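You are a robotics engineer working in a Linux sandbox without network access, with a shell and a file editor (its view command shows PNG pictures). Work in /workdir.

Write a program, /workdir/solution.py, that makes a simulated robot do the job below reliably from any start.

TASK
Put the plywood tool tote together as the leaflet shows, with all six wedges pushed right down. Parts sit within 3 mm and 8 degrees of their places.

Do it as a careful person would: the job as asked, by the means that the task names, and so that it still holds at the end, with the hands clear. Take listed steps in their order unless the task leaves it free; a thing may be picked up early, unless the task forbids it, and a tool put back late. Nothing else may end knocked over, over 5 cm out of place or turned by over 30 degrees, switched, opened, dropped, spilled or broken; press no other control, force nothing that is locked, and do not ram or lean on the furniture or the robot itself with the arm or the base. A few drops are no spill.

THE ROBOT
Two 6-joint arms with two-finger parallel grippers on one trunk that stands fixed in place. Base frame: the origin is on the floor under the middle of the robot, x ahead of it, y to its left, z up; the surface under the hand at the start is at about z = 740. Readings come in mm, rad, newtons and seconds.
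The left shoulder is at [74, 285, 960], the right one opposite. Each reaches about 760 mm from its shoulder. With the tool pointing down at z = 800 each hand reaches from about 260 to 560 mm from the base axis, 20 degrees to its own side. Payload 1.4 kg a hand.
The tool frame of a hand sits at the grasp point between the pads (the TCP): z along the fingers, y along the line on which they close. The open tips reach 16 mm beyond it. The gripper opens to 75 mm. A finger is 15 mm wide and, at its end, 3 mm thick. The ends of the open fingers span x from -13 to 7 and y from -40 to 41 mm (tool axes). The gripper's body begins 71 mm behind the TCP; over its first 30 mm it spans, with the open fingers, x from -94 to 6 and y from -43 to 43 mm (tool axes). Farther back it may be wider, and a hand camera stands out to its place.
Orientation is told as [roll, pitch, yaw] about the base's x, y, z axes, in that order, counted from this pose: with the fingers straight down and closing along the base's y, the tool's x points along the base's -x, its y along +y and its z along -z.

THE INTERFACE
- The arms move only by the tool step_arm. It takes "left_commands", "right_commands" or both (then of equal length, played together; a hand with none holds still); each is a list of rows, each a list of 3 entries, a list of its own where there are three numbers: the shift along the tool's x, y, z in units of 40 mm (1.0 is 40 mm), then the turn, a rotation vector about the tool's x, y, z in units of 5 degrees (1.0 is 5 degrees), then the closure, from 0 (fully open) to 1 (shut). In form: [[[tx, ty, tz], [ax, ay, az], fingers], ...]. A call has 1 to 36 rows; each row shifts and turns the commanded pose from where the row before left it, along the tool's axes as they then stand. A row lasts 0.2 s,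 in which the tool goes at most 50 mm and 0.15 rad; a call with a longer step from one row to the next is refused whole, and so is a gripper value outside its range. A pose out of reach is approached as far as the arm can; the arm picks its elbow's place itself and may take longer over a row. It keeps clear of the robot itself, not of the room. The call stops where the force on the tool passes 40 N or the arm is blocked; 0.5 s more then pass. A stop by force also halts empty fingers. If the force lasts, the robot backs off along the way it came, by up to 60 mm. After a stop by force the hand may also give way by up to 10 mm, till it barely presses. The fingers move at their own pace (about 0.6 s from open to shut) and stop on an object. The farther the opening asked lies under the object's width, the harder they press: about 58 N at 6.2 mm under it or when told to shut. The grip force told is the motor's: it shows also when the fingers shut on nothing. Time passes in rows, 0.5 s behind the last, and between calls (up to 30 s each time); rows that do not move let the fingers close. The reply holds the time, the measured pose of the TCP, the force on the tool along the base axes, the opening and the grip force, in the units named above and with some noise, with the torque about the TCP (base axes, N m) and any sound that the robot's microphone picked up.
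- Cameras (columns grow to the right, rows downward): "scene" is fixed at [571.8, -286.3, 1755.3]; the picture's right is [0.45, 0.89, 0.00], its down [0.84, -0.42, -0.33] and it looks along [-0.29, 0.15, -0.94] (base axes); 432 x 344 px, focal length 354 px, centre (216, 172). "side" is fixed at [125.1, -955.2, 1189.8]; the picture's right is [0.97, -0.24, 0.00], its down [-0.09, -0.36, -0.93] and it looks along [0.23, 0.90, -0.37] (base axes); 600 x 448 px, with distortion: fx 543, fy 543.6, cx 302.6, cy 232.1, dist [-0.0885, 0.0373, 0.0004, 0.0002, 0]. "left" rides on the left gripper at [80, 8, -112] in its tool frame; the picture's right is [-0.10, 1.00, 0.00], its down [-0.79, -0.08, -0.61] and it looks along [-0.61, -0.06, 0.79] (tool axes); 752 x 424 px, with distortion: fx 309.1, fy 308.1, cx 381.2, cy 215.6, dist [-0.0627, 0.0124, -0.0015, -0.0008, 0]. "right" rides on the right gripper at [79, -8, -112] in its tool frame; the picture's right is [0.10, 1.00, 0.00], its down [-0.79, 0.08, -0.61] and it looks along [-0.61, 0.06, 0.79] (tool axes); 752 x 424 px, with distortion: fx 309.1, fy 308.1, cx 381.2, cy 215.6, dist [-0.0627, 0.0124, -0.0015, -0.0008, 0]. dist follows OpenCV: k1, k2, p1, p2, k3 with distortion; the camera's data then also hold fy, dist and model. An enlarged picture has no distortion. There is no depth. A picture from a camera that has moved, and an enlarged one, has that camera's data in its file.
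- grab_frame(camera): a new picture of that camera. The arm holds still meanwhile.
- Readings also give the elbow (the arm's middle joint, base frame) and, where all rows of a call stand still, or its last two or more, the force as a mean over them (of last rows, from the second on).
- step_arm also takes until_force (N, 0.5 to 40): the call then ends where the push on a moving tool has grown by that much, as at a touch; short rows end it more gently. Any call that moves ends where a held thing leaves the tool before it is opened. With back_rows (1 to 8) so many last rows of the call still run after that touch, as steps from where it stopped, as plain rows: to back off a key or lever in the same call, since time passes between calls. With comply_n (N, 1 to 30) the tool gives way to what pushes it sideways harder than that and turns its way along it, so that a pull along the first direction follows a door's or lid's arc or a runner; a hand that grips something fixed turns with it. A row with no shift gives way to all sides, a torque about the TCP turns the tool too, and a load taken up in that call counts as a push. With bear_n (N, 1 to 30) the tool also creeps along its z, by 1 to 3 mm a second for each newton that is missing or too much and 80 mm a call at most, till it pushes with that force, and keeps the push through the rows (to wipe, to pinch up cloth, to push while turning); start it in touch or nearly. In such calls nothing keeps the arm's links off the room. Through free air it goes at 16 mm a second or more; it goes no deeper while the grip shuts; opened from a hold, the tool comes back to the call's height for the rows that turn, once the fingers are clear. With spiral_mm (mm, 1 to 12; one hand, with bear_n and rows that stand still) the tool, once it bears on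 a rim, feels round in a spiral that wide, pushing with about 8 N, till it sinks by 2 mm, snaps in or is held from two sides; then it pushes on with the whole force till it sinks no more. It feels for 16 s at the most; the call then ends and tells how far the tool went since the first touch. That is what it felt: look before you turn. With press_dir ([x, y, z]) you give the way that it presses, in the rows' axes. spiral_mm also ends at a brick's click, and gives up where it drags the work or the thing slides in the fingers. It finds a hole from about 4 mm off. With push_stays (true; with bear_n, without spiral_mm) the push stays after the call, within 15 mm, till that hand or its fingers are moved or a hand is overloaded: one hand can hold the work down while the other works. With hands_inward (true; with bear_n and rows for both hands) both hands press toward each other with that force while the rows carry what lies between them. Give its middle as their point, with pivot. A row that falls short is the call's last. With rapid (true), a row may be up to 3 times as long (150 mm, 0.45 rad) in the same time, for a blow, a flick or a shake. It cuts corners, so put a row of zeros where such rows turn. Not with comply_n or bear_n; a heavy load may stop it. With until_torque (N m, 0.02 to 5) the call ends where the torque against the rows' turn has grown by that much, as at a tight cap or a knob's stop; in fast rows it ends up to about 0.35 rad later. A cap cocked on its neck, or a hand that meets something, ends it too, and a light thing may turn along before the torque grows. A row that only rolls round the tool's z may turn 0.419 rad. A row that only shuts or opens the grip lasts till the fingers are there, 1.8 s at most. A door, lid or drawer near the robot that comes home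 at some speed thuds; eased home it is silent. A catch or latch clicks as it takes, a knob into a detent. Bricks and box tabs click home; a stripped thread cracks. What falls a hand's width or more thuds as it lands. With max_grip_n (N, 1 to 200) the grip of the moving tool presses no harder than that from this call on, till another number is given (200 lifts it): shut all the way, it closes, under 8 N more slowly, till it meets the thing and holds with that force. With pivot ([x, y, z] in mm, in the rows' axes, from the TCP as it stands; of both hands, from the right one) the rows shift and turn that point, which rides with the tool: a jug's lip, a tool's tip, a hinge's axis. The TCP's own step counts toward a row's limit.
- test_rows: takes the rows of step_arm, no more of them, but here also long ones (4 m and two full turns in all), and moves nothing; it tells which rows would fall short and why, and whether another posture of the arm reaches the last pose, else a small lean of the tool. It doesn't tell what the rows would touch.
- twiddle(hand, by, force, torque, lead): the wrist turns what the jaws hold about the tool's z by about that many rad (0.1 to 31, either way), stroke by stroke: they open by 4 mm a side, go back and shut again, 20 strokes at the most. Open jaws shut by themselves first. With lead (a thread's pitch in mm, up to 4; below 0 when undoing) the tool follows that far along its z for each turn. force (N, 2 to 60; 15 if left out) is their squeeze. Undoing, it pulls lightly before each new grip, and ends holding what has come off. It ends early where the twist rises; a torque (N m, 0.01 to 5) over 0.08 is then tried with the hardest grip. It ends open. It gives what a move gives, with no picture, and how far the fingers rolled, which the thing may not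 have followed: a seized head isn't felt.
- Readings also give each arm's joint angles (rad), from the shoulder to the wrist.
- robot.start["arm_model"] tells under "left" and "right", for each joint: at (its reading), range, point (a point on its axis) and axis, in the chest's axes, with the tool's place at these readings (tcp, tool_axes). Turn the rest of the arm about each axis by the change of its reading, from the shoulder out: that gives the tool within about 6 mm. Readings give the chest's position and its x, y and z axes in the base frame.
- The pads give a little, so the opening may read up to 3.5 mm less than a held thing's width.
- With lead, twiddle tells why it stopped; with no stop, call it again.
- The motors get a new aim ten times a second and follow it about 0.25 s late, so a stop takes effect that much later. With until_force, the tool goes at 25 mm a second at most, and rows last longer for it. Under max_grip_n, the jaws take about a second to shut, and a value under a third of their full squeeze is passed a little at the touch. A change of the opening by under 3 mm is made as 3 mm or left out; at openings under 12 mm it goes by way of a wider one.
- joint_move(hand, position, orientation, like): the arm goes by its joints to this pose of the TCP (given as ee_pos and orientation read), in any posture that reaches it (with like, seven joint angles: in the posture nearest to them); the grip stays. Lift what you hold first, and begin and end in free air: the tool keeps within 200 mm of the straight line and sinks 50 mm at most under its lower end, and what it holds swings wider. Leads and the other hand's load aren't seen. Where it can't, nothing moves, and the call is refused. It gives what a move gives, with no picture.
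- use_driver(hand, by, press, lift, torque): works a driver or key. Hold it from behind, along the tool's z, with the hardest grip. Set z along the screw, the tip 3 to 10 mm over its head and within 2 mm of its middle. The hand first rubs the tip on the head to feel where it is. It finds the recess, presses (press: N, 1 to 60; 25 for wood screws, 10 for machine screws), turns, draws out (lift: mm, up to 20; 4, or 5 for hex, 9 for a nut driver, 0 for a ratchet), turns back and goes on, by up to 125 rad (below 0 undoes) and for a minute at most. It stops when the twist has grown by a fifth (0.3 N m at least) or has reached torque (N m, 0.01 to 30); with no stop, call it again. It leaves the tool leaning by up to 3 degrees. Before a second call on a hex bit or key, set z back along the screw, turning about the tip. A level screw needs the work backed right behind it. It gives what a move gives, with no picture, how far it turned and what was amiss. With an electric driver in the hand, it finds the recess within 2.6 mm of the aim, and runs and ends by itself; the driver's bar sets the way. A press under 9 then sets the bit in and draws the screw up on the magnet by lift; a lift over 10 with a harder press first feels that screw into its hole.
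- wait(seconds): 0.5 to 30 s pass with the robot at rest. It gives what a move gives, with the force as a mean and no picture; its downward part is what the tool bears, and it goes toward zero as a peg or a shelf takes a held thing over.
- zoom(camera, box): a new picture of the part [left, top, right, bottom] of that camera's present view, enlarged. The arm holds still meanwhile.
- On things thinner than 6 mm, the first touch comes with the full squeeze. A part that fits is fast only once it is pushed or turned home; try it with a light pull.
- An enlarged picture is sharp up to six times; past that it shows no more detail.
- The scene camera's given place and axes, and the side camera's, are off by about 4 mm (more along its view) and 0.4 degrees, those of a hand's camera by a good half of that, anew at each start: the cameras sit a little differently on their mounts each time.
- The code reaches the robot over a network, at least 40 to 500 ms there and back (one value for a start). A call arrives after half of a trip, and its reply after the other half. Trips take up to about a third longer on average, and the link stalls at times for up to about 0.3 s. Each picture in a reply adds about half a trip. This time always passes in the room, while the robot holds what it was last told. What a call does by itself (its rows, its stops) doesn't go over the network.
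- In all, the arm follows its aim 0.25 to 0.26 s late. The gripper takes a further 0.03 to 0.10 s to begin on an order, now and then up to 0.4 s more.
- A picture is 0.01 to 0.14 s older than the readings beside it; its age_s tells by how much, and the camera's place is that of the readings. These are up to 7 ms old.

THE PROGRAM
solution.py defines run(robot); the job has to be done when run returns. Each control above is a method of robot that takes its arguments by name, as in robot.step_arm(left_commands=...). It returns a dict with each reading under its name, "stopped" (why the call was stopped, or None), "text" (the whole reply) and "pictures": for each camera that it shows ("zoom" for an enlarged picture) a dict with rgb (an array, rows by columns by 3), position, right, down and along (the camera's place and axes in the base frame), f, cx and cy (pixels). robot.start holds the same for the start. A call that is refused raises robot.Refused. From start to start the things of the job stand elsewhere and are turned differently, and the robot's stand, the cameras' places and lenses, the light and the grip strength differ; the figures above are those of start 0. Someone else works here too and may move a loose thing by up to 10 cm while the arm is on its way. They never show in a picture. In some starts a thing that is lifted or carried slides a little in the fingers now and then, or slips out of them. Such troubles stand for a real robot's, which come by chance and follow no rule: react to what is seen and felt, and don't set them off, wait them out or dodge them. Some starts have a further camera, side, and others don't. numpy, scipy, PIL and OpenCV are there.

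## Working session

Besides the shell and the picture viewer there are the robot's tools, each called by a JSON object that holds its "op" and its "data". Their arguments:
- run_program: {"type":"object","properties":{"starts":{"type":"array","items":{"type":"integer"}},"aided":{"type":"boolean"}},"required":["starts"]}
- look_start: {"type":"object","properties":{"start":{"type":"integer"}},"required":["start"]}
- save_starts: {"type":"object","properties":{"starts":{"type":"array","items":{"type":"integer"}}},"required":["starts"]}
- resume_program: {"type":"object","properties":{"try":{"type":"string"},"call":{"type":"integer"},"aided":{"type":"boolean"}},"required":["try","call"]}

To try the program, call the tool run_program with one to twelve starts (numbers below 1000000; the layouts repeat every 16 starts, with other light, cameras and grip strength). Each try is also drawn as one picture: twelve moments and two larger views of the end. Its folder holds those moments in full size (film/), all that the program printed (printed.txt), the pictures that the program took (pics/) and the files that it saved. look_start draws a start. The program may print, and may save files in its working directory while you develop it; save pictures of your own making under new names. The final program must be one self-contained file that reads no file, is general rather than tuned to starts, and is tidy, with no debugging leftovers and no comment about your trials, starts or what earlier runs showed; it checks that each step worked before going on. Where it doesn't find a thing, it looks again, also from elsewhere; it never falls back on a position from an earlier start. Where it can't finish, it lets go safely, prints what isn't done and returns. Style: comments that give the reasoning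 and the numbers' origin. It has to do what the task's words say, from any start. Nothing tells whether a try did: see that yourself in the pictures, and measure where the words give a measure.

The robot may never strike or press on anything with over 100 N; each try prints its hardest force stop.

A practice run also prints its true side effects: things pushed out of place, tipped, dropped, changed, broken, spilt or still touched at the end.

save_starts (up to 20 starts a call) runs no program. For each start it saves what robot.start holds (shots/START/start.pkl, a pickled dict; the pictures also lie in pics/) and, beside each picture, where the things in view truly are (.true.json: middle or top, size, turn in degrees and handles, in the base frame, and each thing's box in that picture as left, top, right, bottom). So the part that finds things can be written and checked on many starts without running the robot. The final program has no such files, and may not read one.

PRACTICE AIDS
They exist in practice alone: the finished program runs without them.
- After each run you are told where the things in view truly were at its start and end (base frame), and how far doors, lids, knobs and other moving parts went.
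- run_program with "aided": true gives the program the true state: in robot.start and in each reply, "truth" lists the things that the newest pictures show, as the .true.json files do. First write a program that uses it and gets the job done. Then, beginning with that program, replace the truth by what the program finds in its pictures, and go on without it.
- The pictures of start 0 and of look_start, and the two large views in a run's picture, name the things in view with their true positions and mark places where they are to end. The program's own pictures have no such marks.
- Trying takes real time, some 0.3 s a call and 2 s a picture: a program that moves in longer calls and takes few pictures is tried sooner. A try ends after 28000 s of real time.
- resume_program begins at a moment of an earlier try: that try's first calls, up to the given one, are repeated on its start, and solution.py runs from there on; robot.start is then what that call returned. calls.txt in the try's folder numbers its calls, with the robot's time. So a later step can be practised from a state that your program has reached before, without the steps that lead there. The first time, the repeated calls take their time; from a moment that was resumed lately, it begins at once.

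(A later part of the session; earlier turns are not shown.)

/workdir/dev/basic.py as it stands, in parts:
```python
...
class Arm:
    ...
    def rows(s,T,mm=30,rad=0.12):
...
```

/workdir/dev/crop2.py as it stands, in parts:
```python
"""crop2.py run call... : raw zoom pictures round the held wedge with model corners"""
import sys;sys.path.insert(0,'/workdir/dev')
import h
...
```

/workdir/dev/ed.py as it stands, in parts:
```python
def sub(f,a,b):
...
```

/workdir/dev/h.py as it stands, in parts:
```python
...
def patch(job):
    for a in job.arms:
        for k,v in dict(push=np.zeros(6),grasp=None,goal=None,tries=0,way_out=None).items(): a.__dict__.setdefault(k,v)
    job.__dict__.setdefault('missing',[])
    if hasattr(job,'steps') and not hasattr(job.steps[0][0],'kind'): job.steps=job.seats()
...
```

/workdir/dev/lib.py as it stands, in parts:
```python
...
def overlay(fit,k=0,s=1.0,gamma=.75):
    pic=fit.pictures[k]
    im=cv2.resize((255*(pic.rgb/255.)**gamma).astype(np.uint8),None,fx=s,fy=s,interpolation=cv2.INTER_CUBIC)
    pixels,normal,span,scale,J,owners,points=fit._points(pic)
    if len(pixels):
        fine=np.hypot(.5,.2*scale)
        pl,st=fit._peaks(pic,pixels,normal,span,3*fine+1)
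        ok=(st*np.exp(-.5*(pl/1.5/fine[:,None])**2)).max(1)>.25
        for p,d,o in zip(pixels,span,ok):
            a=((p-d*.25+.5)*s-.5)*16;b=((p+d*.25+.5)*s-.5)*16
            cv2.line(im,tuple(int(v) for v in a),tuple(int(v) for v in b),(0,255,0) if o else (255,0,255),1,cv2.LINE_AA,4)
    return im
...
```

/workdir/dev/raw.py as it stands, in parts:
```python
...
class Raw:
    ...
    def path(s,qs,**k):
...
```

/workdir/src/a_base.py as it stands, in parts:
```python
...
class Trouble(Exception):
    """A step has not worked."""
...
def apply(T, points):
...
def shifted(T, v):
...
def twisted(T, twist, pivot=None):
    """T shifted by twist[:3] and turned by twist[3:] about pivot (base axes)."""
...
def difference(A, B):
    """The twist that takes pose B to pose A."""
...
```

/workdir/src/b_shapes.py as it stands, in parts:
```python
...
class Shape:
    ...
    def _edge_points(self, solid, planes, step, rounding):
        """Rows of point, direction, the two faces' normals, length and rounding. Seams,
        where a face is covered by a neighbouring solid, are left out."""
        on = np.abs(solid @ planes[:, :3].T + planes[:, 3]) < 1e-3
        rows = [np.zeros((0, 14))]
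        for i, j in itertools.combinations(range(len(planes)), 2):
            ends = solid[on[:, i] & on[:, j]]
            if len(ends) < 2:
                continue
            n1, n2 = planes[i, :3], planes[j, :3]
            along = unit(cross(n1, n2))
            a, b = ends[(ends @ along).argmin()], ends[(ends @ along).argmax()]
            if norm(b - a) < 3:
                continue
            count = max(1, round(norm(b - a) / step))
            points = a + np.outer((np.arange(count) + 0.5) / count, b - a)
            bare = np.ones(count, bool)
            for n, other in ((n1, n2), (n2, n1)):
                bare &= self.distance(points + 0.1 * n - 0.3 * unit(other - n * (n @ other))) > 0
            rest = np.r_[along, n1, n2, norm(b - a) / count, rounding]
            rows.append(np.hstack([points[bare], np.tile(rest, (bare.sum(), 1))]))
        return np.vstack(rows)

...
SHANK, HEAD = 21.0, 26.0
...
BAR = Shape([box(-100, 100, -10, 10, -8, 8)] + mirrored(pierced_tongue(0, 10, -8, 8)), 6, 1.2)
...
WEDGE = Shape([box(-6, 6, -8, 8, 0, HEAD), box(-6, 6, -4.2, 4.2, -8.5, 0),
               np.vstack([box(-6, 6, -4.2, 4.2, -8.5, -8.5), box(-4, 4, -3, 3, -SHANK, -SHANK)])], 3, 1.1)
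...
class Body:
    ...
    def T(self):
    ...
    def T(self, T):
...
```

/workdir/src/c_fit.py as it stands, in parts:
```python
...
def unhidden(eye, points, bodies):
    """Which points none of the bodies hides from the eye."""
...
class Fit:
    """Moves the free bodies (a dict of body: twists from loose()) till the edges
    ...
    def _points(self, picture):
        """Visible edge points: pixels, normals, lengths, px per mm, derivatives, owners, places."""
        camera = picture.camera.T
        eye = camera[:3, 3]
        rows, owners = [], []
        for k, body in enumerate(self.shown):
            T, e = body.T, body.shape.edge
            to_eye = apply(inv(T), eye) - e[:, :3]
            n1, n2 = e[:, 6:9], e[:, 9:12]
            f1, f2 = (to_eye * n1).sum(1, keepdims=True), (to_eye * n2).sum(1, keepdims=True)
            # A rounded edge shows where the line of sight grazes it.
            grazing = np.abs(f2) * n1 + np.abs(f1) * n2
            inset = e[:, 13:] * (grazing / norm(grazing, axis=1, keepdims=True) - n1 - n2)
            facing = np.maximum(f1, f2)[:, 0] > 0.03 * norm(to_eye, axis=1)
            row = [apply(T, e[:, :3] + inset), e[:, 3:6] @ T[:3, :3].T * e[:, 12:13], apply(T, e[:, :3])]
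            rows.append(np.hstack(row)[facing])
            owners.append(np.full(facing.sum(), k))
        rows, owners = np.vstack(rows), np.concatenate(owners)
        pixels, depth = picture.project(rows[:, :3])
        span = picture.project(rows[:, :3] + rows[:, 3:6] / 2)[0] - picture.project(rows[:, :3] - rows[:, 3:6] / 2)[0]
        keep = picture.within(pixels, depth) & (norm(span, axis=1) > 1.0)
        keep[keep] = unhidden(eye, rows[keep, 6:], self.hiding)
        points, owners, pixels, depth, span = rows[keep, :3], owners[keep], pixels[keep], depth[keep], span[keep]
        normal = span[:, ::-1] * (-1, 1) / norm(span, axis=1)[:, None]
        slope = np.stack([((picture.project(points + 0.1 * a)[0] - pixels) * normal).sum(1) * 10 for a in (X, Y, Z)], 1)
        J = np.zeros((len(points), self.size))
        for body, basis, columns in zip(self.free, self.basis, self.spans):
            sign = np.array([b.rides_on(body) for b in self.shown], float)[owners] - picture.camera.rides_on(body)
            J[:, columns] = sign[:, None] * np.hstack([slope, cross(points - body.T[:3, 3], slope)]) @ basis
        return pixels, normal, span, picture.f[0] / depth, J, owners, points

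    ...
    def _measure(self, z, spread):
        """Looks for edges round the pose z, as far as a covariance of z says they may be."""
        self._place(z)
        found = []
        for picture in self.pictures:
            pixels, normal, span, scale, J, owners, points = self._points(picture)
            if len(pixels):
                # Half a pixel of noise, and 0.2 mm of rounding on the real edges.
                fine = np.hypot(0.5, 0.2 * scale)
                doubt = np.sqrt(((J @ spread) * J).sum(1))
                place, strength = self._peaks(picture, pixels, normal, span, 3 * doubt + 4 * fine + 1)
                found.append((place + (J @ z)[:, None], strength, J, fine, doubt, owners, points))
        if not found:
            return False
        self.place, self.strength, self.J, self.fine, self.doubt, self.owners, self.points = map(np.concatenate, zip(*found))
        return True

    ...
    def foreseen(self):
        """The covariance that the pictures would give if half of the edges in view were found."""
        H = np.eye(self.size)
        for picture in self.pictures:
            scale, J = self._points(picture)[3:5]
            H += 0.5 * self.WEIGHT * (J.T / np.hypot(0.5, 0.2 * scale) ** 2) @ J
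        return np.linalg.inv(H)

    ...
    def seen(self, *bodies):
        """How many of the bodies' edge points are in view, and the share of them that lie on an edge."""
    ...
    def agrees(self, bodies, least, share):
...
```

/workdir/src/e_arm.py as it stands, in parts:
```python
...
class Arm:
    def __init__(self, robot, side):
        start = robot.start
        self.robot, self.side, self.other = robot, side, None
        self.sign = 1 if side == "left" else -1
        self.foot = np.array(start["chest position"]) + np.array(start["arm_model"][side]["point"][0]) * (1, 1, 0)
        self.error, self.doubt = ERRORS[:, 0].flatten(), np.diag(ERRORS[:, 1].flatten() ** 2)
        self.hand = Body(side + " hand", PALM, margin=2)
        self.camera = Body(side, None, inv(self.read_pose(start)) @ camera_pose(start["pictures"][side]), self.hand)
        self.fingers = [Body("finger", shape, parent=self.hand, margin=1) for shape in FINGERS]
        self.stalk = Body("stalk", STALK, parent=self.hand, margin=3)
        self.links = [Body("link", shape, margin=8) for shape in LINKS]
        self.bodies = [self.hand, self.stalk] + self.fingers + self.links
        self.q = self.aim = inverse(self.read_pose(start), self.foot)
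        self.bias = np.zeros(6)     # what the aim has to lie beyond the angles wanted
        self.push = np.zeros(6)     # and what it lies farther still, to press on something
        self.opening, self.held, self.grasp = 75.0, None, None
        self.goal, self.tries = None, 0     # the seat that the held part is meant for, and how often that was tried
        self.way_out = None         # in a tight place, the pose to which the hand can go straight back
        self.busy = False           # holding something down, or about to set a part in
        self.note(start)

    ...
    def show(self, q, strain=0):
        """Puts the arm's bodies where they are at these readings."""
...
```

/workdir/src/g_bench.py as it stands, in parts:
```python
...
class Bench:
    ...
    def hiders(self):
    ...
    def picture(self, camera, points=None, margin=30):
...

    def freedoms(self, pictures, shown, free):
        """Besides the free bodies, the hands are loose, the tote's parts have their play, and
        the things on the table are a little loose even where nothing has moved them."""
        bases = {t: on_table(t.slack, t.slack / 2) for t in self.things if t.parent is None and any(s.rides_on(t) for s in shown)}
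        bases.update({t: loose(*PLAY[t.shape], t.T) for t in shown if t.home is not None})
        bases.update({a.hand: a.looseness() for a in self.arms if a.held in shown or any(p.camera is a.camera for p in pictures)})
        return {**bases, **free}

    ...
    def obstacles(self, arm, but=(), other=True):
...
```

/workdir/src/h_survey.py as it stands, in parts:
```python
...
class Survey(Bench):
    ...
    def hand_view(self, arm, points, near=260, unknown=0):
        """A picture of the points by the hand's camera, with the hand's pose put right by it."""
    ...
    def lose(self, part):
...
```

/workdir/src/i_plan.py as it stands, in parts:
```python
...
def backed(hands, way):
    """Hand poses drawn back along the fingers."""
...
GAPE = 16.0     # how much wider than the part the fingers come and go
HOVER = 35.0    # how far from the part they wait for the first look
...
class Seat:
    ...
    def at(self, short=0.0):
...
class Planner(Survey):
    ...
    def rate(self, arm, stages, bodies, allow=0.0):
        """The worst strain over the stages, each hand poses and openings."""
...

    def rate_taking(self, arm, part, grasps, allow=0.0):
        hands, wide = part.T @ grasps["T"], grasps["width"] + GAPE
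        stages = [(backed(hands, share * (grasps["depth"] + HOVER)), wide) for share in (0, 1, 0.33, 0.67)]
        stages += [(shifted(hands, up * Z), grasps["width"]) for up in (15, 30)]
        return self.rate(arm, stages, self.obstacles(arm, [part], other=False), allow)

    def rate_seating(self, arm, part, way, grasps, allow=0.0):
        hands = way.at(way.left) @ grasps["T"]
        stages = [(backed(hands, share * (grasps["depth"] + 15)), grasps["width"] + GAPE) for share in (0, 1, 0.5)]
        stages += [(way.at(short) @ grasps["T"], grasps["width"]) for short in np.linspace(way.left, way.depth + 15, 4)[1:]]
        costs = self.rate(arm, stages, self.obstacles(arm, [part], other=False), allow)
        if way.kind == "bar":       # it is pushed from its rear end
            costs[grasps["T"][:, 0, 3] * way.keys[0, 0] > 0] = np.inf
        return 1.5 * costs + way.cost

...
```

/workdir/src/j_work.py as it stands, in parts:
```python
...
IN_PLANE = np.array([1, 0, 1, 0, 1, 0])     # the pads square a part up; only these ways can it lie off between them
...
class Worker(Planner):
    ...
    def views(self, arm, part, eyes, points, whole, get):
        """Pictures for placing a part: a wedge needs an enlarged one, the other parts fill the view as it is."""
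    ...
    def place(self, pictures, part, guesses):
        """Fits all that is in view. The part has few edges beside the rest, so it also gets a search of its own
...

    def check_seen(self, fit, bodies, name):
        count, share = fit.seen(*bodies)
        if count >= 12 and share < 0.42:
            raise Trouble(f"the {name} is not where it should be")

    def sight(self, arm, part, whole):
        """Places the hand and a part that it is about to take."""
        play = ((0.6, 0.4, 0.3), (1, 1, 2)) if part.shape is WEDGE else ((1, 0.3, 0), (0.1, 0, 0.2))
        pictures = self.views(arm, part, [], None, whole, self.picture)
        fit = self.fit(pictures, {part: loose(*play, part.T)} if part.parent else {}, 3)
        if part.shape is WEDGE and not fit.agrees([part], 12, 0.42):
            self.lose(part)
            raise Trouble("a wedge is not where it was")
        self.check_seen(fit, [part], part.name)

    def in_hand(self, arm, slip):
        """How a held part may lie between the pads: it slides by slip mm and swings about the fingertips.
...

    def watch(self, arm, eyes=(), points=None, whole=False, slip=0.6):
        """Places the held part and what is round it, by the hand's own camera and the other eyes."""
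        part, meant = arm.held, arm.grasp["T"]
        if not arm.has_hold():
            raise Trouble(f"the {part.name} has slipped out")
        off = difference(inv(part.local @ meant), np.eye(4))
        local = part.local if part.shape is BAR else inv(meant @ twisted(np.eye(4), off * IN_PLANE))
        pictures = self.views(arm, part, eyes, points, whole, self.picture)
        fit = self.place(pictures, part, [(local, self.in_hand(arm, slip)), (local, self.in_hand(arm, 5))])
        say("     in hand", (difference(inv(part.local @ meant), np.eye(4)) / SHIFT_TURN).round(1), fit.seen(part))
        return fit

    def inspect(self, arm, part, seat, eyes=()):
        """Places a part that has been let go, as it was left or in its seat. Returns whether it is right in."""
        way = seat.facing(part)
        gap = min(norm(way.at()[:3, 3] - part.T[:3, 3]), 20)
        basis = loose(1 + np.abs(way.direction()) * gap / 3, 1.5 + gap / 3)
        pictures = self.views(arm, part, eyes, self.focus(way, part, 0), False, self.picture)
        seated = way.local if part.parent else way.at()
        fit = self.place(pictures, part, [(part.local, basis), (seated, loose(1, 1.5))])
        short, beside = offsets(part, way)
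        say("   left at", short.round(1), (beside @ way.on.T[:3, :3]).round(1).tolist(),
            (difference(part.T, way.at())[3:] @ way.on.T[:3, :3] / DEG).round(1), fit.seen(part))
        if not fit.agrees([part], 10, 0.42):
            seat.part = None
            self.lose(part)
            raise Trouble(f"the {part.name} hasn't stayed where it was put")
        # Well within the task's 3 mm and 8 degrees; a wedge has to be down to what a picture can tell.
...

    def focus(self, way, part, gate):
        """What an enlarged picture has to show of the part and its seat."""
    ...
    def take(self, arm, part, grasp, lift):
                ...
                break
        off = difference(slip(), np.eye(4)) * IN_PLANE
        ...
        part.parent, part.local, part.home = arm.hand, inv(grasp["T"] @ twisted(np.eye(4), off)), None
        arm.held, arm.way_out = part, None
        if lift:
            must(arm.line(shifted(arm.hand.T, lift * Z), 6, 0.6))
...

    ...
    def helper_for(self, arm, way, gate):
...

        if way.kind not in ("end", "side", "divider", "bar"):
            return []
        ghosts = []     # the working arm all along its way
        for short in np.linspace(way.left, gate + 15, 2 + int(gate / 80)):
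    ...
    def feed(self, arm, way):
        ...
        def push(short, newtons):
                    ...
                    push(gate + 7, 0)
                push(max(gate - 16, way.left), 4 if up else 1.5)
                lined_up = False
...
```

View /workdir/tmp/b.jpg

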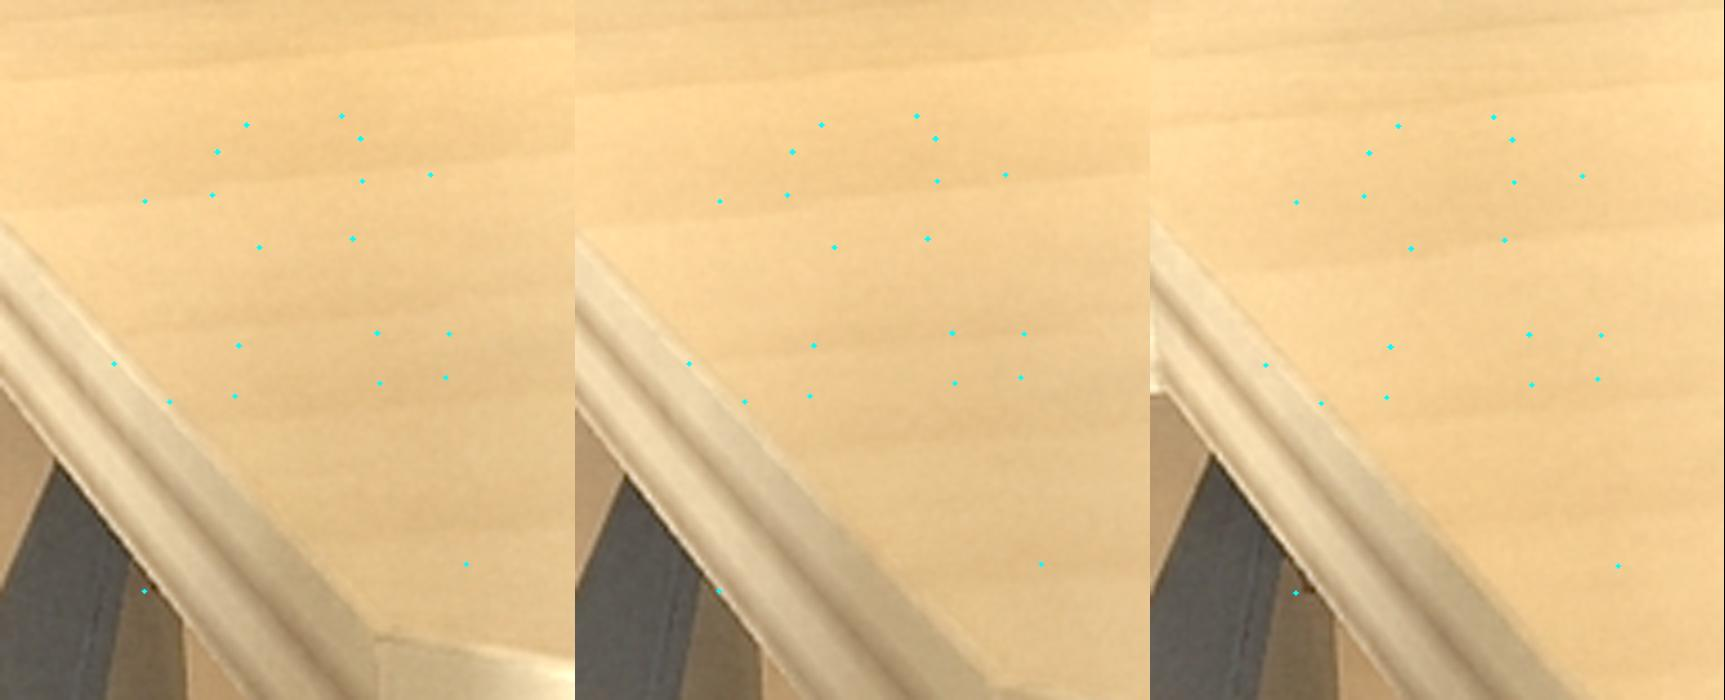

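View /workdir/tmp/a.jpg

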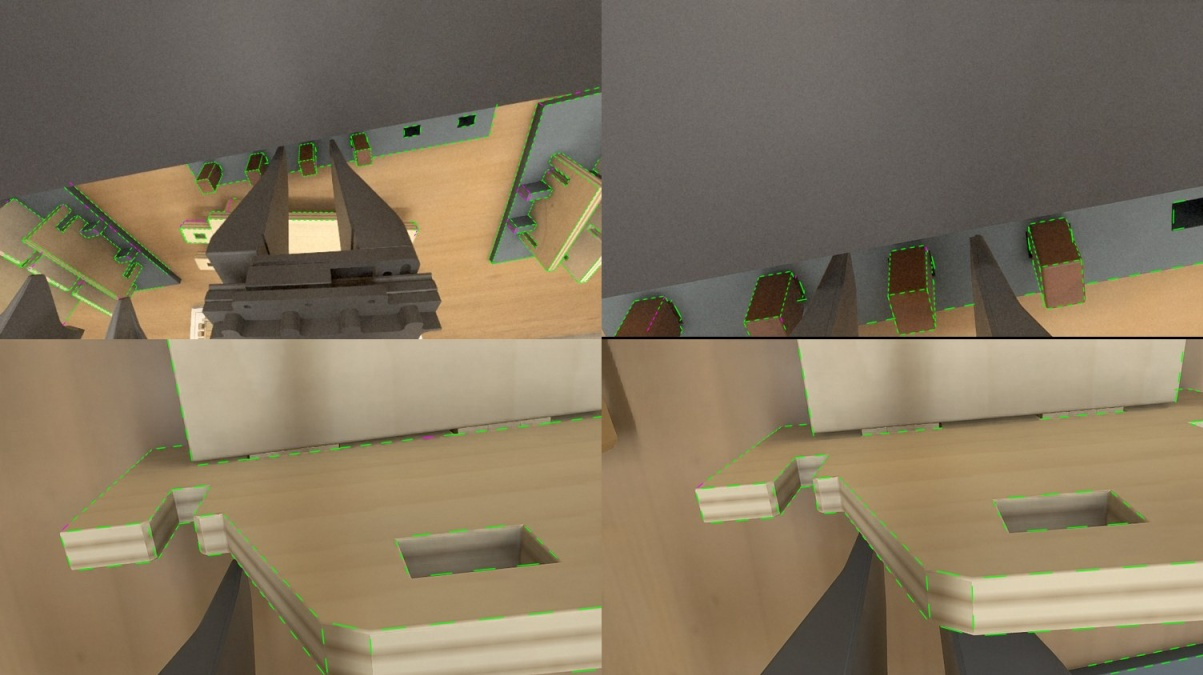

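```bash
cd /workdir; cat > tmp/e1.py <<'E'
import sys;sys.path.insert(0,'/workdir/dev')
from ed import sub
# 1 blur of rounded inner edges
sub('src/c_fit.py','''            row = [apply(T, e[:, :3] + inset), e[:, 3:6] @ T[:3, :3].T * e[:, 12:13], apply(T, e[:, :3])]
''','''            # Real edges are some 0.2 mm vague; where a rounded one parts two faces in view, the light decides its place.
            vague = 0.2 + 0.4 * e[:, 13:] * (np.minimum(f1, f2) > 0)
            row = [apply(T, e[:, :3] + inset), e[:, 3:6] @ T[:3, :3].T * e[:, 12:13], apply(T, e[:, :3]), vague]
''')
sub('src/c_fit.py','keep[keep] = unhidden(eye, rows[keep, 6:], self.hiding)','keep[keep] = unhidden(eye, rows[keep, 6:9], self.hiding)')
sub('src/c_fit.py','"""Visible edge points: pixels, normals, lengths, px per mm, derivatives, owners, places."""','"""Visible edge points: pixels, normals, lengths, errors (px, half of one being noise), derivatives, owners, places."""')
sub('src/c_fit.py','return pixels, normal, span, picture.f[0] / depth, J, owners, points','return pixels, normal, span, np.hypot(0.5, rows[keep, 9] * picture.f[0] / depth), J, owners, points')
sub('src/c_fit.py','''            pixels, normal, span, scale, J, owners, points = self._points(picture)
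            if len(pixels):
                # Half a pixel of noise, and 0.2 mm of rounding on the real edges.
                fine = np.hypot(0.5, 0.2 * scale)
''','''            pixels, normal, span, fine, J, owners, points = self._points(picture)
            if len(pixels):
''')
sub('src/c_fit.py','''            scale, J = self._points(picture)[3:5]
            H += 0.5 * self.WEIGHT * (J.T / np.hypot(0.5, 0.2 * scale) ** 2) @ J''','''            fine, J = self._points(picture)[3:5]
            H += 0.5 * self.WEIGHT * (J.T / fine ** 2) @ J''')
sub('dev/lib.py','pixels,normal,span,scale,J,owners,points=fit._points(pic)','pixels,normal,span,fine,J,owners,points=fit._points(pic)')
sub('dev/lib.py','        fine=np.hypot(.5,.2*scale)\n','')
sub('src/b_shapes.py','count = max(1, round(norm(b - a) / step))','count = max(1, round(norm(b - a) / step), 4 * (step < 4))       # the wedge\'s short edges matter most')
# 2 anchor
sub('src/e_arm.py','''        self.opening, self.held, self.grasp = 75.0, None, None
''','''        self.opening, self.held, self.grasp = 75.0, None, None
        self.lie = None             # the held part's pose in the hand when that was last surely known
''')
sub('src/j_work.py','''        off = difference(inv(part.local @ meant), np.eye(4))
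        local = part.local if part.shape is BAR else inv(meant @ twisted(np.eye(4), off * IN_PLANE))
        pictures = self.views(arm, part, eyes, points, whole, self.picture)
        fit = self.place(pictures, part, [(local, self.in_hand(arm, slip)), (local, self.in_hand(arm, 5))])
''','''        off = difference(inv(arm.lie @ meant), np.eye(4))
        local = arm.lie if part.shape is BAR else inv(meant @ twisted(np.eye(4), off * IN_PLANE))
        pictures = self.views(arm, part, eyes, points, whole, self.picture)
        fit = self.place(pictures, part, [(local, self.in_hand(arm, slip)), (local, self.in_hand(arm, 5))])
        # The hand's own camera gives the same picture each time, with the same error in depth, which mustn't add up.
        if eyes or norm(apply(part.local, part.shape.corners) - apply(local, part.shape.corners), axis=1).max() > 2:
            arm.lie = part.local
''')
sub('src/j_work.py','''        arm.held, arm.way_out = part, None
''','''        arm.held, arm.lie, arm.way_out = part, part.local, None
''')
sub('src/j_work.py','def watch(self, arm, eyes=(), points=None, whole=False, slip=0.6):','def watch(self, arm, eyes=(), points=None, whole=False, slip=0.8):')
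# 3 sight lines
sub('src/i_plan.py','''    def rate_taking(self, arm, part, grasps, allow=0.0):
        hands, wide = part.T @ grasps["T"], grasps["width"] + GAPE
        stages = [(backed(hands, share * (grasps["depth"] + HOVER)), wide) for share in (0, 1, 0.33, 0.67)]
        stages += [(shifted(hands, up * Z), grasps["width"]) for up in (15, 30)]
        return self.rate(arm, stages, self.obstacles(arm, [part], other=False), allow)
''','''    def is_blind(self, arm, hands, point, bodies):
        """At which of the hand poses the bodies hide the point from the hand's camera."""
        return ~unhidden(point, (hands @ arm.camera.local)[:, :3, 3], bodies)

    def rate_taking(self, arm, part, grasps, allow=0.0):
        hands, wide = part.T @ grasps["T"], grasps["width"] + GAPE
        stages = [(backed(hands, share * (grasps["depth"] + HOVER)), wide) for share in (0, 1, 0.33, 0.67)]
        stages += [(shifted(hands, up * Z), grasps["width"]) for up in (15, 30)]
        bodies = self.obstacles(arm, [part], other=False)
        costs = self.rate(arm, stages, bodies, allow)
        if part.shape is WEDGE:     # it is small enough to be hidden altogether
            costs += sum(2.5 * self.is_blind(arm, poses, apply(part.T, 16 * Z) + 4 * Z, bodies) for poses, _ in stages[:2])
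        return costs
''')
sub('src/i_plan.py','''        costs = self.rate(arm, stages, self.obstacles(arm, [part], other=False), allow)
        if way.kind == "bar":''','''        bodies = self.obstacles(arm, [part], other=False)
        costs = self.rate(arm, stages, bodies, allow)
        if way.kind in ("wedge", "block"):
            # The camera should see the tip over its hole; within 20 degrees of the wedge's axis the head hides it.
            over = way.at(SHANK + 6)
            eyes = (grasps["T"] @ arm.camera.local)[:, :3, 3] + SHANK * Z
            costs += 1.5 * self.is_blind(arm, over @ grasps["T"], apply(over, -SHANK * Z), bodies)
            costs += 0.6 * (eyes[:, 2] > np.cos(20 * DEG) * norm(eyes, axis=1))
        if way.kind == "bar":''')
# 4 sight
sub('src/j_work.py','''        if part.shape is WEDGE and not fit.agrees([part], 12, 0.42):
            self.lose(part)
            raise Trouble("a wedge is not where it was")
        self.check_seen(fit, [part], part.name)
''','''        if part.shape is WEDGE and not self.is_plausible(fit, [part]):
            self.lose(part)
        self.check_seen(fit, [part], part.name)
''')
sub('src/j_work.py','''    def check_seen(self, fit, bodies, name):
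        count, share = fit.seen(*bodies)
        if count >= 12 and share < 0.42:
            raise Trouble(f"the {name} is not where it should be")
''','''    def is_plausible(self, fit, bodies):
        """Where things are right, 60 % or more of their edges are found, and elsewhere some 30 %."""
        count, share = fit.seen(*bodies)
        return count < 12 or share > 0.42

    def check_seen(self, fit, bodies, name):
        if not self.is_plausible(fit, bodies):
            raise Trouble(f"the {name} is not where it should be")
''')
# 5 inspect
sub('src/j_work.py','''        pictures = self.views(arm, part, eyes, self.focus(way, part, 0), False, self.picture)
        seated = way.local if part.parent else way.at()
''','''        points = self.focus(way, part, 0)
        if sum(self.count_seen(p, part) for p in self.views(arm, part, eyes, points, False, self.imagined)) < 20:
            self.hand_view(arm, apply(part.T, part.shape.outline), 150)
        pictures = self.views(arm, part, eyes, points, False, self.picture)
        seated = way.local if part.parent else way.at()
''')
sub('src/g_bench.py','''    def freedoms(self''','''    def count_seen(self, picture, body):
        """How many of the body's edge points the picture should show."""
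        return len(Fit([picture], [body], self.hiders(), {}, 0)._points(picture)[0])

    def freedoms(self''')
# 6, 7
sub('src/j_work.py','push(max(gate - 16, way.left), 4 if up else 1.5)','push(max(gate - 16, way.left), 4 if up else 0)')
sub('src/j_work.py','''        if way.kind not in ("end", "side", "divider", "bar"):
            return []
''','''        if way.kind not in ("end", "side", "divider", "bar", "wedge"):     # the other seats are roomy
            return []
''')
sub('dev/h.py',"tries=0,way_out=None).items(): a.__dict__.setdefault(k,v)","tries=0,way_out=None,lie=a.held and a.held.local).items(): a.__dict__.setdefault(k,v)")
E
python3 tmp/e1.py; grep -n "_points(" src/*.py | cut -c1-140; cat dev/t10.py
```

```text
src/b_shapes.py:37:            self.edge = np.vstack([self._edge_points(s, f, step, rounding * (s is solids[0])) for s, f in zip(solids, fac
src/b_shapes.py:45:    def _edge_points(self, solid, planes, step, rounding):
src/c_fit.py:114:    def _points(self, picture):
src/c_fit.py:167:            pixels, normal, span, fine, J, owners, points = self._points(picture)
src/c_fit.py:235:            fine, J = self._points(picture)[3:5]
src/e_arm.py:20:def finger_points():
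src/e_arm.py:32:FINGER_POINTS = finger_points()
src/g_bench.py:85:        return len(Fit([picture], [body], self.hiders(), {}, 0)._points(picture)[0])
from h import *
offline()
def desc(c,arm,g,way):
    T=way.at()@g['T'];lean=np.sign(T[2,0])*np.arccos(-T[2,2])/DEG
    return f"{way.kind[:2]}{way.at()[:3,3].round() if way.kind=='table' else ''}:{arm.side[0]}{c:.1f}/{lean:.0f}"+(f"w{g['width']:.0f}" if way.kind=='bar' else '')+(f"A{way.cost:.1f}" if way.cost else '')
for s in [int(a) for a in sys.argv[1:]]:
    b=surveyed(s);b.steps=b.seats();t0=time.time();out=[]
    while b.open_seats() and len(out)<25:
        try: part,seat,c,arm,g,way=b.next_move()
        except Trouble as t: out.append(str(t)+str([x.local[:3,3] for x in b.open_seats()]));break
        out.append(desc(c,arm,g,way));part.ride_on(None if seat.kind=='table' else seat.on);part.T=seat.at()
        if seat.kind not in('block','table','rest'): seat.part=part;part.home=seat.local
        if seat.kind=='end' and len(b.open_seats())==1:
            out+=[f'LOOSE{w.T[:3,3].round()}{w.T[:3,:3].round(1).tolist()}' for w in b.spare_parts(WEDGE) if w.parent is None]
    print(s,' '.join(out),round(time.time()-t0),'s',flush=True)
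```

{"op": "run_program", "data": {"starts": [5,7,3,2]}}

```text
start 5: the program ran to its end; ended at 1007 s after 697 calls; force stops 0; side effects: none; picture: runs/023_start5/film.png
truly, at the start (base frame, mm): tote floor middle [390.0, 138.0, 758.0], turned -82.0 degrees; handle bar middle [548.0, 45.0, 767.0], turned -95.0 degrees; tote end middle [436.0, 467.0, 824.0], turned 6.0 degrees; tote side middle [442.0, 412.0, 776.0], turned 6.0 degrees; tote divider middle [448.0, 358.0, 776.0], turned 6.0 degrees; tote end middle [404.0, -302.0, 824.0], turned 17.0 degrees; tote side middle [388.0, -249.0, 776.0], turned 17.0 degrees; tote divider middle [371.0, -197.0, 776.0], turned 17.0 degrees; wedge middle [274.0, 218.0, 770.0], turned -94.0 degrees; wedge middle [271.0, 172.0, 770.0], turned -94.0 degrees; wedge middle [268.0, 126.0, 770.0], turned -94.0 degrees; wedge middle [265.0, 80.0, 770.0], turned -94.0 degrees; wedge middle [262.0, 34.0, 770.0], turned -94.0 degrees; wedge middle [259.0, -12.0, 770.0], turned -94.0 degrees; wedge block middle [267.0, 103.0, 754.0], turned -94.0 degrees; right panel holder middle [388.0, -249.0, 752.0], turned -73.0 degrees
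truly, at the end (base frame, mm): tote floor middle [388.0, 146.0, 758.0], turned -82.0 degrees; handle bar middle [387.0, 145.0, 866.0], turned -82.0 degrees; tote end middle [372.0, 250.0, 815.0], turned 8.0 degrees; tote side middle [442.0, 154.0, 803.0], turned -82.0 degrees; tote divider middle [382.0, 180.0, 803.0], turned 8.0 degrees; tote end middle [402.0, 43.0, 815.0], turned 8.0 degrees; tote side middle [332.0, 138.0, 803.0], turned 98.0 degrees; tote divider middle [392.0, 113.0, 803.0], turned 8.0 degrees; wedge middle [403.0, 31.0, 876.0], turned -82.0 degrees; wedge middle [341.0, 257.0, 778.0], turned 98.0 degrees; wedge middle [400.0, 266.0, 778.0], turned 98.0 degrees; wedge middle [375.0, 27.0, 778.0], turned -82.0 degrees; wedge middle [370.0, 260.0, 876.0], turned -82.0 degrees; wedge middle [434.0, 35.0, 778.0], turned -82.0 degrees
TROUBLE 76 stopped in row 5 (right hand): the arm was blocked (hand on something outside); the commanded pose is now the measured one
open: []

start 7: the program ran to its end; ended at 192 s after 109 calls; force stops 0; side effects: none; picture: runs/023_start7/film.png
truly, at the start (base frame, mm): tote floor middle [515.0, 58.0, 758.0], turned 93.0 degrees; handle bar middle [665.0, 26.0, 767.0], turned -86.0 degrees; tote end middle [492.0, 438.0, 824.0], turned 13.0 degrees; tote side middle [504.0, 384.0, 776.0], turned 13.0 degrees; tote divider middle [516.0, 330.0, 776.0], turned 13.0 degrees; tote end middle [528.0, -356.0, 824.0], turned 21.0 degrees; tote side middle [508.0, -305.0, 776.0], turned 21.0 degrees; tote divider middle [488.0, -253.0, 776.0], turned 21.0 degrees; wedge middle [371.0, 150.0, 770.0], turned -83.0 degrees; wedge middle [377.0, 105.0, 770.0], turned -83.0 degrees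; wedge middle [382.0, 59.0, 770.0], turned -83.0 degrees; wedge middle [388.0, 13.0, 770.0], turned -83.0 degrees; wedge middle [393.0, -32.0, 770.0], turned -83.0 degrees; wedge middle [399.0, -78.0, 770.0], turned -83.0 degrees; wedge block middle [385.0, 36.0, 754.0], turned -83.0 degrees; left panel holder middle [504.0, 384.0, 752.0], turned -77.0 degrees
truly, at the end (base frame, mm): tote floor middle [512.0, 58.0, 758.0], turned 94.0 degrees; handle bar middle [665.0, 26.0, 767.0], turned -86.0 degrees; tote end middle [505.0, 163.0, 815.0], turned 4.0 degrees; tote side middle [504.0, 384.0, 776.0], turned 13.0 degrees; tote divider middle [516.0, 330.0, 776.0], turned 13.0 degrees; tote end middle [519.0, -47.0, 815.0], turned 3.0 degrees; tote side middle [508.0, -305.0, 776.0], turned 21.0 degrees; tote divider middle [488.0, -253.0, 776.0], turned 21.0 degrees; wedge middle [371.0, 150.0, 770.0], turned -83.0 degrees; wedge middle [377.0, 105.0, 770.0], turned -83.0 degrees; wedge middle [382.0, 59.0, 770.0], turned -83.0 degrees; wedge middle [388.0, 13.0, 770.0], turned -83.0 degrees; wedge middle [393.0, -32.0, 770.0], turned -83.0 degrees; wedge middle [399.0, -78.0, 770.0], turned -83.0 degrees; wedge block middle [385.0, 36.0, 754.0], turned -83.0 degrees; handle rest middle [665.0, 26.0, 749.0], turned -86.0 degrees
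TROUBLE 108 the right arm has no free way
TROUBLE 109 the right arm has no free way
TROUBLE 109 the right arm has no free way
open: ['wedge', 'wedge', 'wedge', 'wedge']

start 3: the program ran to its end; ended at 163 s after 124 calls; force stops 0; side effects: tote wedge3 is still touched; picture: runs/023_start3/film.png
truly, at the start (base frame, mm): tote floor middle [363.0, 34.0, 758.0], turned 77.0 degrees; handle bar middle [505.0, 60.0, 767.0], turned -88.0 degrees; tote end middle [359.0, 442.0, 824.0], turned 4.0 degrees; tote side middle [362.0, 387.0, 776.0], turned 4.0 degrees; tote divider middle [366.0, 333.0, 776.0], turned 4.0 degrees; tote end middle [332.0, -348.0, 824.0], turned 6.0 degrees; tote side middle [326.0, -293.0, 776.0], turned 6.0 degrees; tote divider middle [320.0, -238.0, 776.0], turned 6.0 degrees; wedge middle [193.0, 167.0, 763.0], turned -171.0 degrees; wedge middle [191.0, 75.0, 763.0], turned -98.0 degrees; wedge middle [224.0, 119.0, 770.0], turned -89.0 degrees; wedge middle [225.0, 73.0, 770.0], turned -89.0 degrees; wedge middle [225.0, 27.0, 770.0], turned -89.0 degrees; wedge middle [225.0, -19.0, 770.0], turned -89.0 degrees; wedge block middle [224.0, 96.0, 754.0], turned -89.0 degrees; left panel holder middle [362.0, 387.0, 752.0], turned -86.0 degrees
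truly, at the end (base frame, mm): tote floor middle [363.0, 34.0, 758.0], turned 77.0 degrees; handle bar middle [505.0, 60.0, 767.0], turned -88.0 degrees; tote end middle [359.0, 442.0, 824.0], turned 4.0 degrees; tote side middle [362.0, 387.0, 776.0], turned 4.0 degrees; tote divider middle [366.0, 333.0, 776.0], turned 4.0 degrees; tote end middle [332.0, -348.0, 824.0], turned 6.0 degrees; tote side middle [326.0, -293.0, 776.0], turned 6.0 degrees; tote divider middle [320.0, -238.0, 776.0], turned 6.0 degrees; wedge middle [223.0, 164.0, 770.0], turned 90.0 degrees; wedge middle [223.0, 211.0, 770.0], turned -90.0 degrees; wedge middle [225.0, 119.0, 770.0], turned -90.0 degrees; wedge middle [228.0, 162.0, 817.0], turned -89.0 degrees; wedge middle [225.0, 27.0, 770.0], turned -90.0 degrees; wedge middle [226.0, -19.0, 770.0], turned -90.0 degrees; wedge block middle [225.0, 96.0, 754.0], turned -90.0 degrees; left panel holder middle [362.0, 387.0, 752.0], turned -86.0 degrees
TROUBLE 77 stopped in row 8 (left hand): the held thing left the tool; the commanded pose is now the measured one
TROUBLE 109 the hand has met something
TROUBLE 124 the hand has met something
open: ['end', 'end']

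start 2: the program ran to its end; ended at 484 s after 270 calls; force stops 0; side effects: tote wedge5 is still touched; picture: runs/023_start2/film.png
truly, at the start (base frame, mm): tote floor middle [516.0, 42.0, 758.0], turned -99.0 degrees; handle bar middle [644.0, 66.0, 767.0], turned -91.0 degrees; tote end middle [517.0, 422.0, 824.0], turned 1.0 degrees; tote side middle [518.0, 367.0, 776.0], turned 1.0 degrees; tote divider middle [520.0, 312.0, 776.0], turned 1.0 degrees; tote end middle [514.0, -370.0, 824.0], turned -1.0 degrees; tote side middle [515.0, -315.0, 776.0], turned -1.0 degrees; tote divider middle [515.0, -260.0, 776.0], turned -1.0 degrees; wedge middle [370.0, 145.0, 770.0], turned -90.0 degrees; wedge middle [336.0, 127.0, 763.0], turned 123.0 degrees; wedge middle [370.0, 53.0, 770.0], turned -90.0 degrees; wedge middle [370.0, 7.0, 770.0], turned -90.0 degrees; wedge middle [404.0, -19.0, 763.0], turned -177.0 degrees; wedge middle [403.0, -108.0, 763.0], turned -58.0 degrees; wedge block middle [370.0, 30.0, 754.0], turned -90.0 degrees; left panel holder middle [518.0, 367.0, 752.0], turned -89.0 degrees
truly, at the end (base frame, mm): tote floor middle [516.0, 42.0, 758.0], turned -99.0 degrees; handle bar middle [644.0, 66.0, 767.0], turned -91.0 degrees; tote end middle [517.0, 422.0, 824.0], turned 1.0 degrees; tote side middle [518.0, 367.0, 776.0], turned 1.0 degrees; tote divider middle [520.0, 312.0, 776.0], turned 1.0 degrees; tote end middle [514.0, -370.0, 824.0], turned -1.0 degrees; tote side middle [515.0, -315.0, 776.0], turned -1.0 degrees; tote divider middle [515.0, -260.0, 776.0], turned -1.0 degrees; wedge middle [369.0, 146.0, 770.0], turned -90.0 degrees; wedge middle [368.0, 101.0, 770.0], turned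 89.0 degrees; wedge middle [369.0, 54.0, 770.0], turned -90.0 degrees; wedge middle [368.0, 8.0, 770.0], turned -90.0 degrees; wedge middle [368.0, -85.0, 770.0], turned -90.0 degrees; wedge middle [373.0, -45.0, 792.0], turned -89.0 degrees; wedge block middle [368.0, 31.0, 754.0], turned -90.0 degrees; handle rest middle [644.0, 66.0, 749.0], turned -91.0 degrees
TROUBLE 114 the wedge doesn't go in
TROUBLE 180 the wedge doesn't go in
TROUBLE 270 the wedge doesn't go in
open: ['end', 'end']
```

View /workdir/runs/023_start5/film.png

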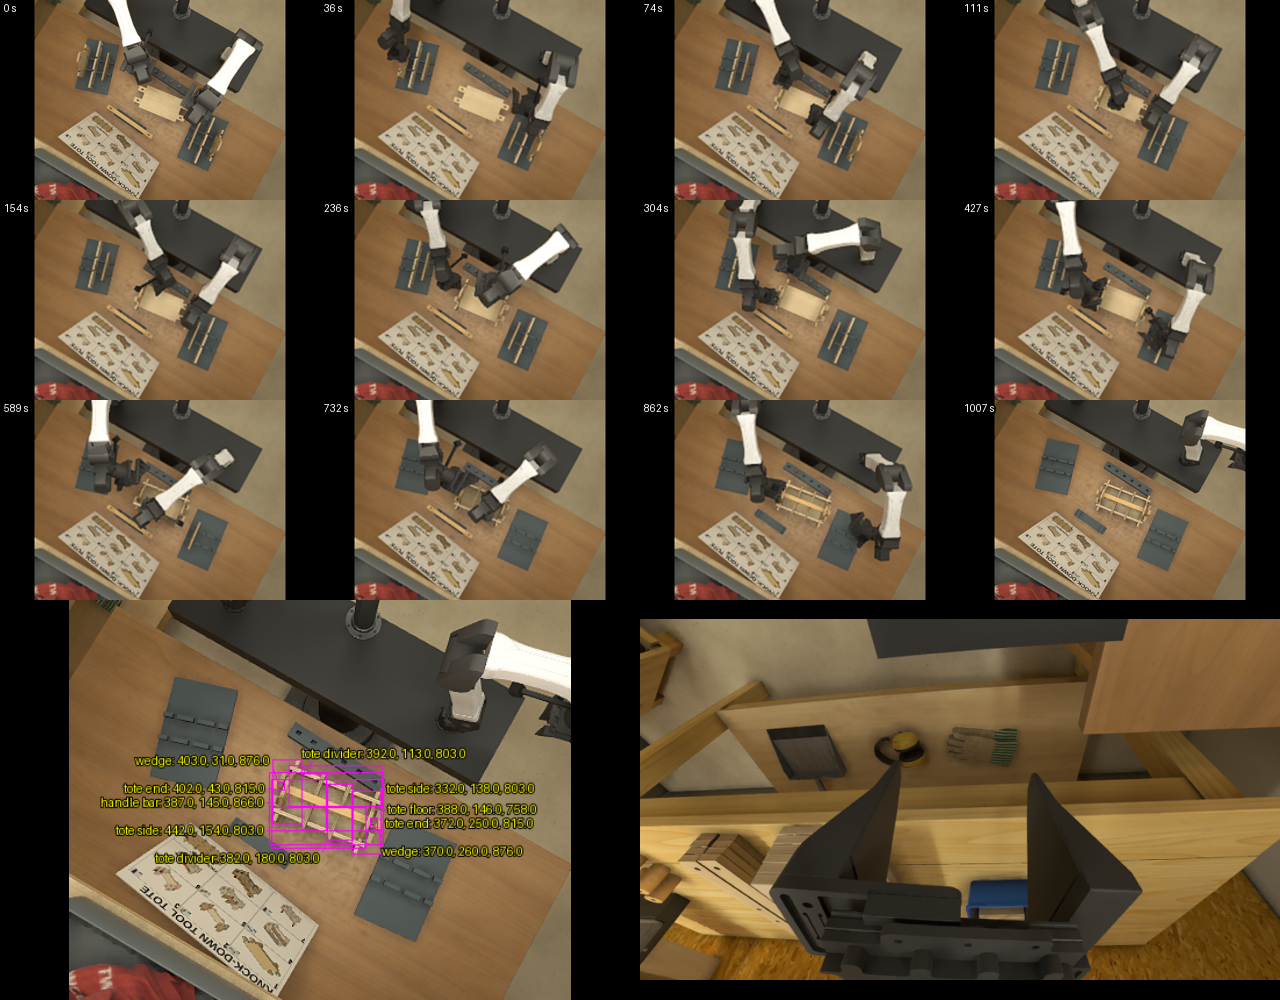

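```bash
cd /workdir; W=130 ./lg 023_start5 58 | grep -v -e "in hand" -e CHECKP -e " gap " -e "take miss" -e " way " | sed -e 's/\[\[/[/;s/\]\]/]/' | awk '{k=$0; if ($0 ~ / at \[/ && $0 !~ /left at/) {sub(/^\[ */,"",k); split(k,a," "); n++; s=$0; sub(/.* at /,"",s); sub(/\] .*/,"]",s); printf "%s ", s} else {printf "\n%s ", $0}}' | cut -c1-330
```

```text
[ 58 77.0] ===== end [104. 0. 0.] part [441. 456. 749.] left 1.8 left 0 ask 0.0 lean 20 w 9.0 
[ 73 101.7] doubt with other 0.24 
[ 75 106.0] !! stopped: stopped in row 5 (right hand): the arm was blocked (hand on something outside); the commanded pose is  
[ 76 106.9] TROUBLE stopped in row 5 (right hand): the arm was blocked (hand on something outside); the commanded pose is now th 
[ 93 147.0] doubt with other 0.23 [53.1 51.9] [43. 43.1] [11. 10.6] [-0.1 -0. ] 
[ 115 173.4] left at [0.3 0.2] [0.0, -0.7, 0.5], [0.0, -0.7, 0.4] [-0.1 0. -0. ] (205, 0.88) 
[ 117 177.3] ===== wedge [-116. 30. 36.] part [269. 70. 768.] right 6.3 left 5.2 ask 1.5 lean 50 w 16.0 
[ 133 216.7] doubt with other 0.25 [38.4] [23.9] [10.5] 
[ 148 229.8] left at [0.5] [1.2, 0.3, 0.0] [ 0.1 0.8 -2.9] (57, 0.96) 
[ 148 229.8] PRESS right 12 lean 45 2.3 
[ 150 236.0] left at [0.2] [0.5, 0.4, 0.0] [-0. 0.3 -1.1] (53, 1.0) 
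[ 159 250.8] left at [-0.1] [0.2, 0.5, 0.0] [ 0.1 -0. -0.3] (53, 0.98) 
[ 159 250.8] ===== wedge [-116. -30. 36.] part [260. -23. 768.] right 4.8 left 8.2 ask 2.1 lean 50 w 16.0 
[ 176 292.5] doubt with other 0.25 [45.3] [25.8] [8.3] 
[ 191 306.6] left at [0.1] [-0.6, -0.6, 0.0] [ 0.9 -0.8 0.5] (81, 0.95) 
[ 191 306.6] PRESS right 12 lean 32 1.8 
[ 194 315.6] left at [-0.3] [-0.1, -0.1, 0.0] [ 0.6 -0.3 0.5] (52, 0.98) 
[ 202 327.4] left at [-0.2] [-0.1, -0.0, 0.0] [0.6 0.1 0.4] (53, 1.0) 
[ 202 327.4] ===== wedge [116. -30. 36.] part [268. 115. 768.] left 3.7 left 0.0 ask 0.6 lean 25 w 16.0 
[ 221 369.7] doubt with other 0.63 [41.8] [27.4] [26.3] [26.2] [21.4] [27.] [26.9] [21.2] [27.5] [8.3] [0.] 
[ 269 426.6] left at [0.7] [0.1, -0.4, 0.0] [ 0.1 -0.2 -1. ] (34, 1.0) 
[ 269 426.6] ===== wedge [116. 30. 36.] part [271. 160. 768.] left 3.1 left 0.0 ask 0.0 lean 25 w 16.0 
[ 288 468.4] doubt with other 0.52 [38.7] [27.1] [20.9] [28.] [20.6] [27.7] [7.7] [-0.1] 
[ 321 503.0] left at [0.2] [-0.2, -0.4, 0.0] [-0. 0. -0.5] (30, 1.0) 
[ 321 503.0] ===== side [ 0. 56. 36.] part [ 387. -261. 749.] right 1.4 left 0 ask 0.0 lean 30 w 9.0 
[ 336 528.3] doubt with other 0.30 [73.7 75.5] [55.4 56.8] [61.4 61.1] [45. 43.] [15.4 15. ] [0.3 0.4] 
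[ 360 555.0] left at [-0. 0.3] [0.5, -0.4, 0.0], [0.5, -0.9, 0.0] [-0.1 0.1 -0.1] (299, 0.90) 
[ 360 555.0] ===== side [ 0. -56. 36.] part [447. 401. 749.] left 0.8 left 0 ask 0.0 lean 10 w 9.0 
[ 375 581.1] doubt with other 0.43 [73.1 71.4] [59.4 58.5] [40.4 40.9] [26.7 26.6] [33.4 34.4] [16. 16.3] [0.4 0.2] 
[ 404 615.8] left at [0.2 0.1] [-0.5, 0.1, 0.0], [-0.5, -0.3, 0.0] [-0.3 -0. -0.1] (226, 0.86) 
[ 404 615.8] ===== divider [-33. 0. 36.] part [ 373. -209. 749.] right 1.3 left 0 ask 0.0 lean 30 w 9.0 
[ 420 642.2] doubt with other 0.30 [70. 71.4] [59.8 59.9] [44.2 43.8] [27.1 26.8] [33.6 33.6] [26.8 26.9] [35. 34.9] [33.3 33.1] [33.2 32.6] [14.9 13.9] [ 0.1 -0.3] 
[ 463 694.8] left at [ 0.2 -0.1] [1.9, -1.3, 0.0], [1.8, -1.3, 0.0] [-0.2 0.5 -0. ] (167, 0.87) 
[ 463 694.8] ===== divider [33. 0. 36.] part [452. 346. 749.] left 0.7 left 0 ask 0.0 lean 10 w 9.0 
[ 478 720.5] doubt with other 0.29 [74.5 74.7] [59.1 59.3] [59.3 59.4] [39.2 39.6] [26.5 27. ] [31.2 31. ] [33. 33.1] [26. 26.9] [30.8 30.7] [13.2 14.1] [0. 0.2] 
[ 519 769.4] left at [-0.1 0.1] [-1.0, -0.6, 0.0], [-0.9, -0.6, 0.0] [-0.1 -0.4 -0. ] (147, 0.91) 
[ 519 769.4] ===== bar [ 0. 0. 126.] part [550. 34. 767.] right 1.3 left 0 ask 0.0 lean 40 w 20.0 
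[ 534 795.9] doubt with other 0.61 [266.1] [253.6] [251.6] [246.5] [249.] [245.8] [252.] [232.7] 
[ 562 831.5] doubt with other 0.57 [64.1] [47.4] [27.3] [4.2] [3.6] [3.4] 
[ 584 854.4] left at [2.5] [-0.0, 0.2, -0.1] [-0.9 0.1 -0.2] (190, 0.96) 
[ 595 869.5] doubt with other 0.59 [2.8] [2.] [1.2] [1.1] 
[ 611 881.8] left at [1.2] [-0.0, -0.1, 0.1] [-0.3 0.1 0. ] (138, 0.93) 
[ 611 881.8] ===== wedge [-116. 0. 8.] part [274. 207. 768.] left 2.6 left 0.0 ask 0.0 lean 10 w 16.0 
[ 625 910.9] doubt with other 0.26 [30.4] [25.7] [3.7] [0.2] 
[ 643 928.4] left at [0.3] [-0.6, -0.5, 0.0] [-0.2 -0.2 0.3] (71, 0.98) 
[ 643 928.4] ===== wedge [116. 0. 8.] part [261. 24. 768.] left 2.0 left 0.0 ask 0.0 lean 35 w 16.0 
[ 659 949.9] doubt with other 0.31 [40.] [25.3] [20.7] [26.9] [26.5] [27.1] [6.8] [-0.1] 
[ 695 994.4] left at [0.1] [0.5, -0.3, 0.0] [-0.1 0.1 -0.4] (76, 0.97) 
```

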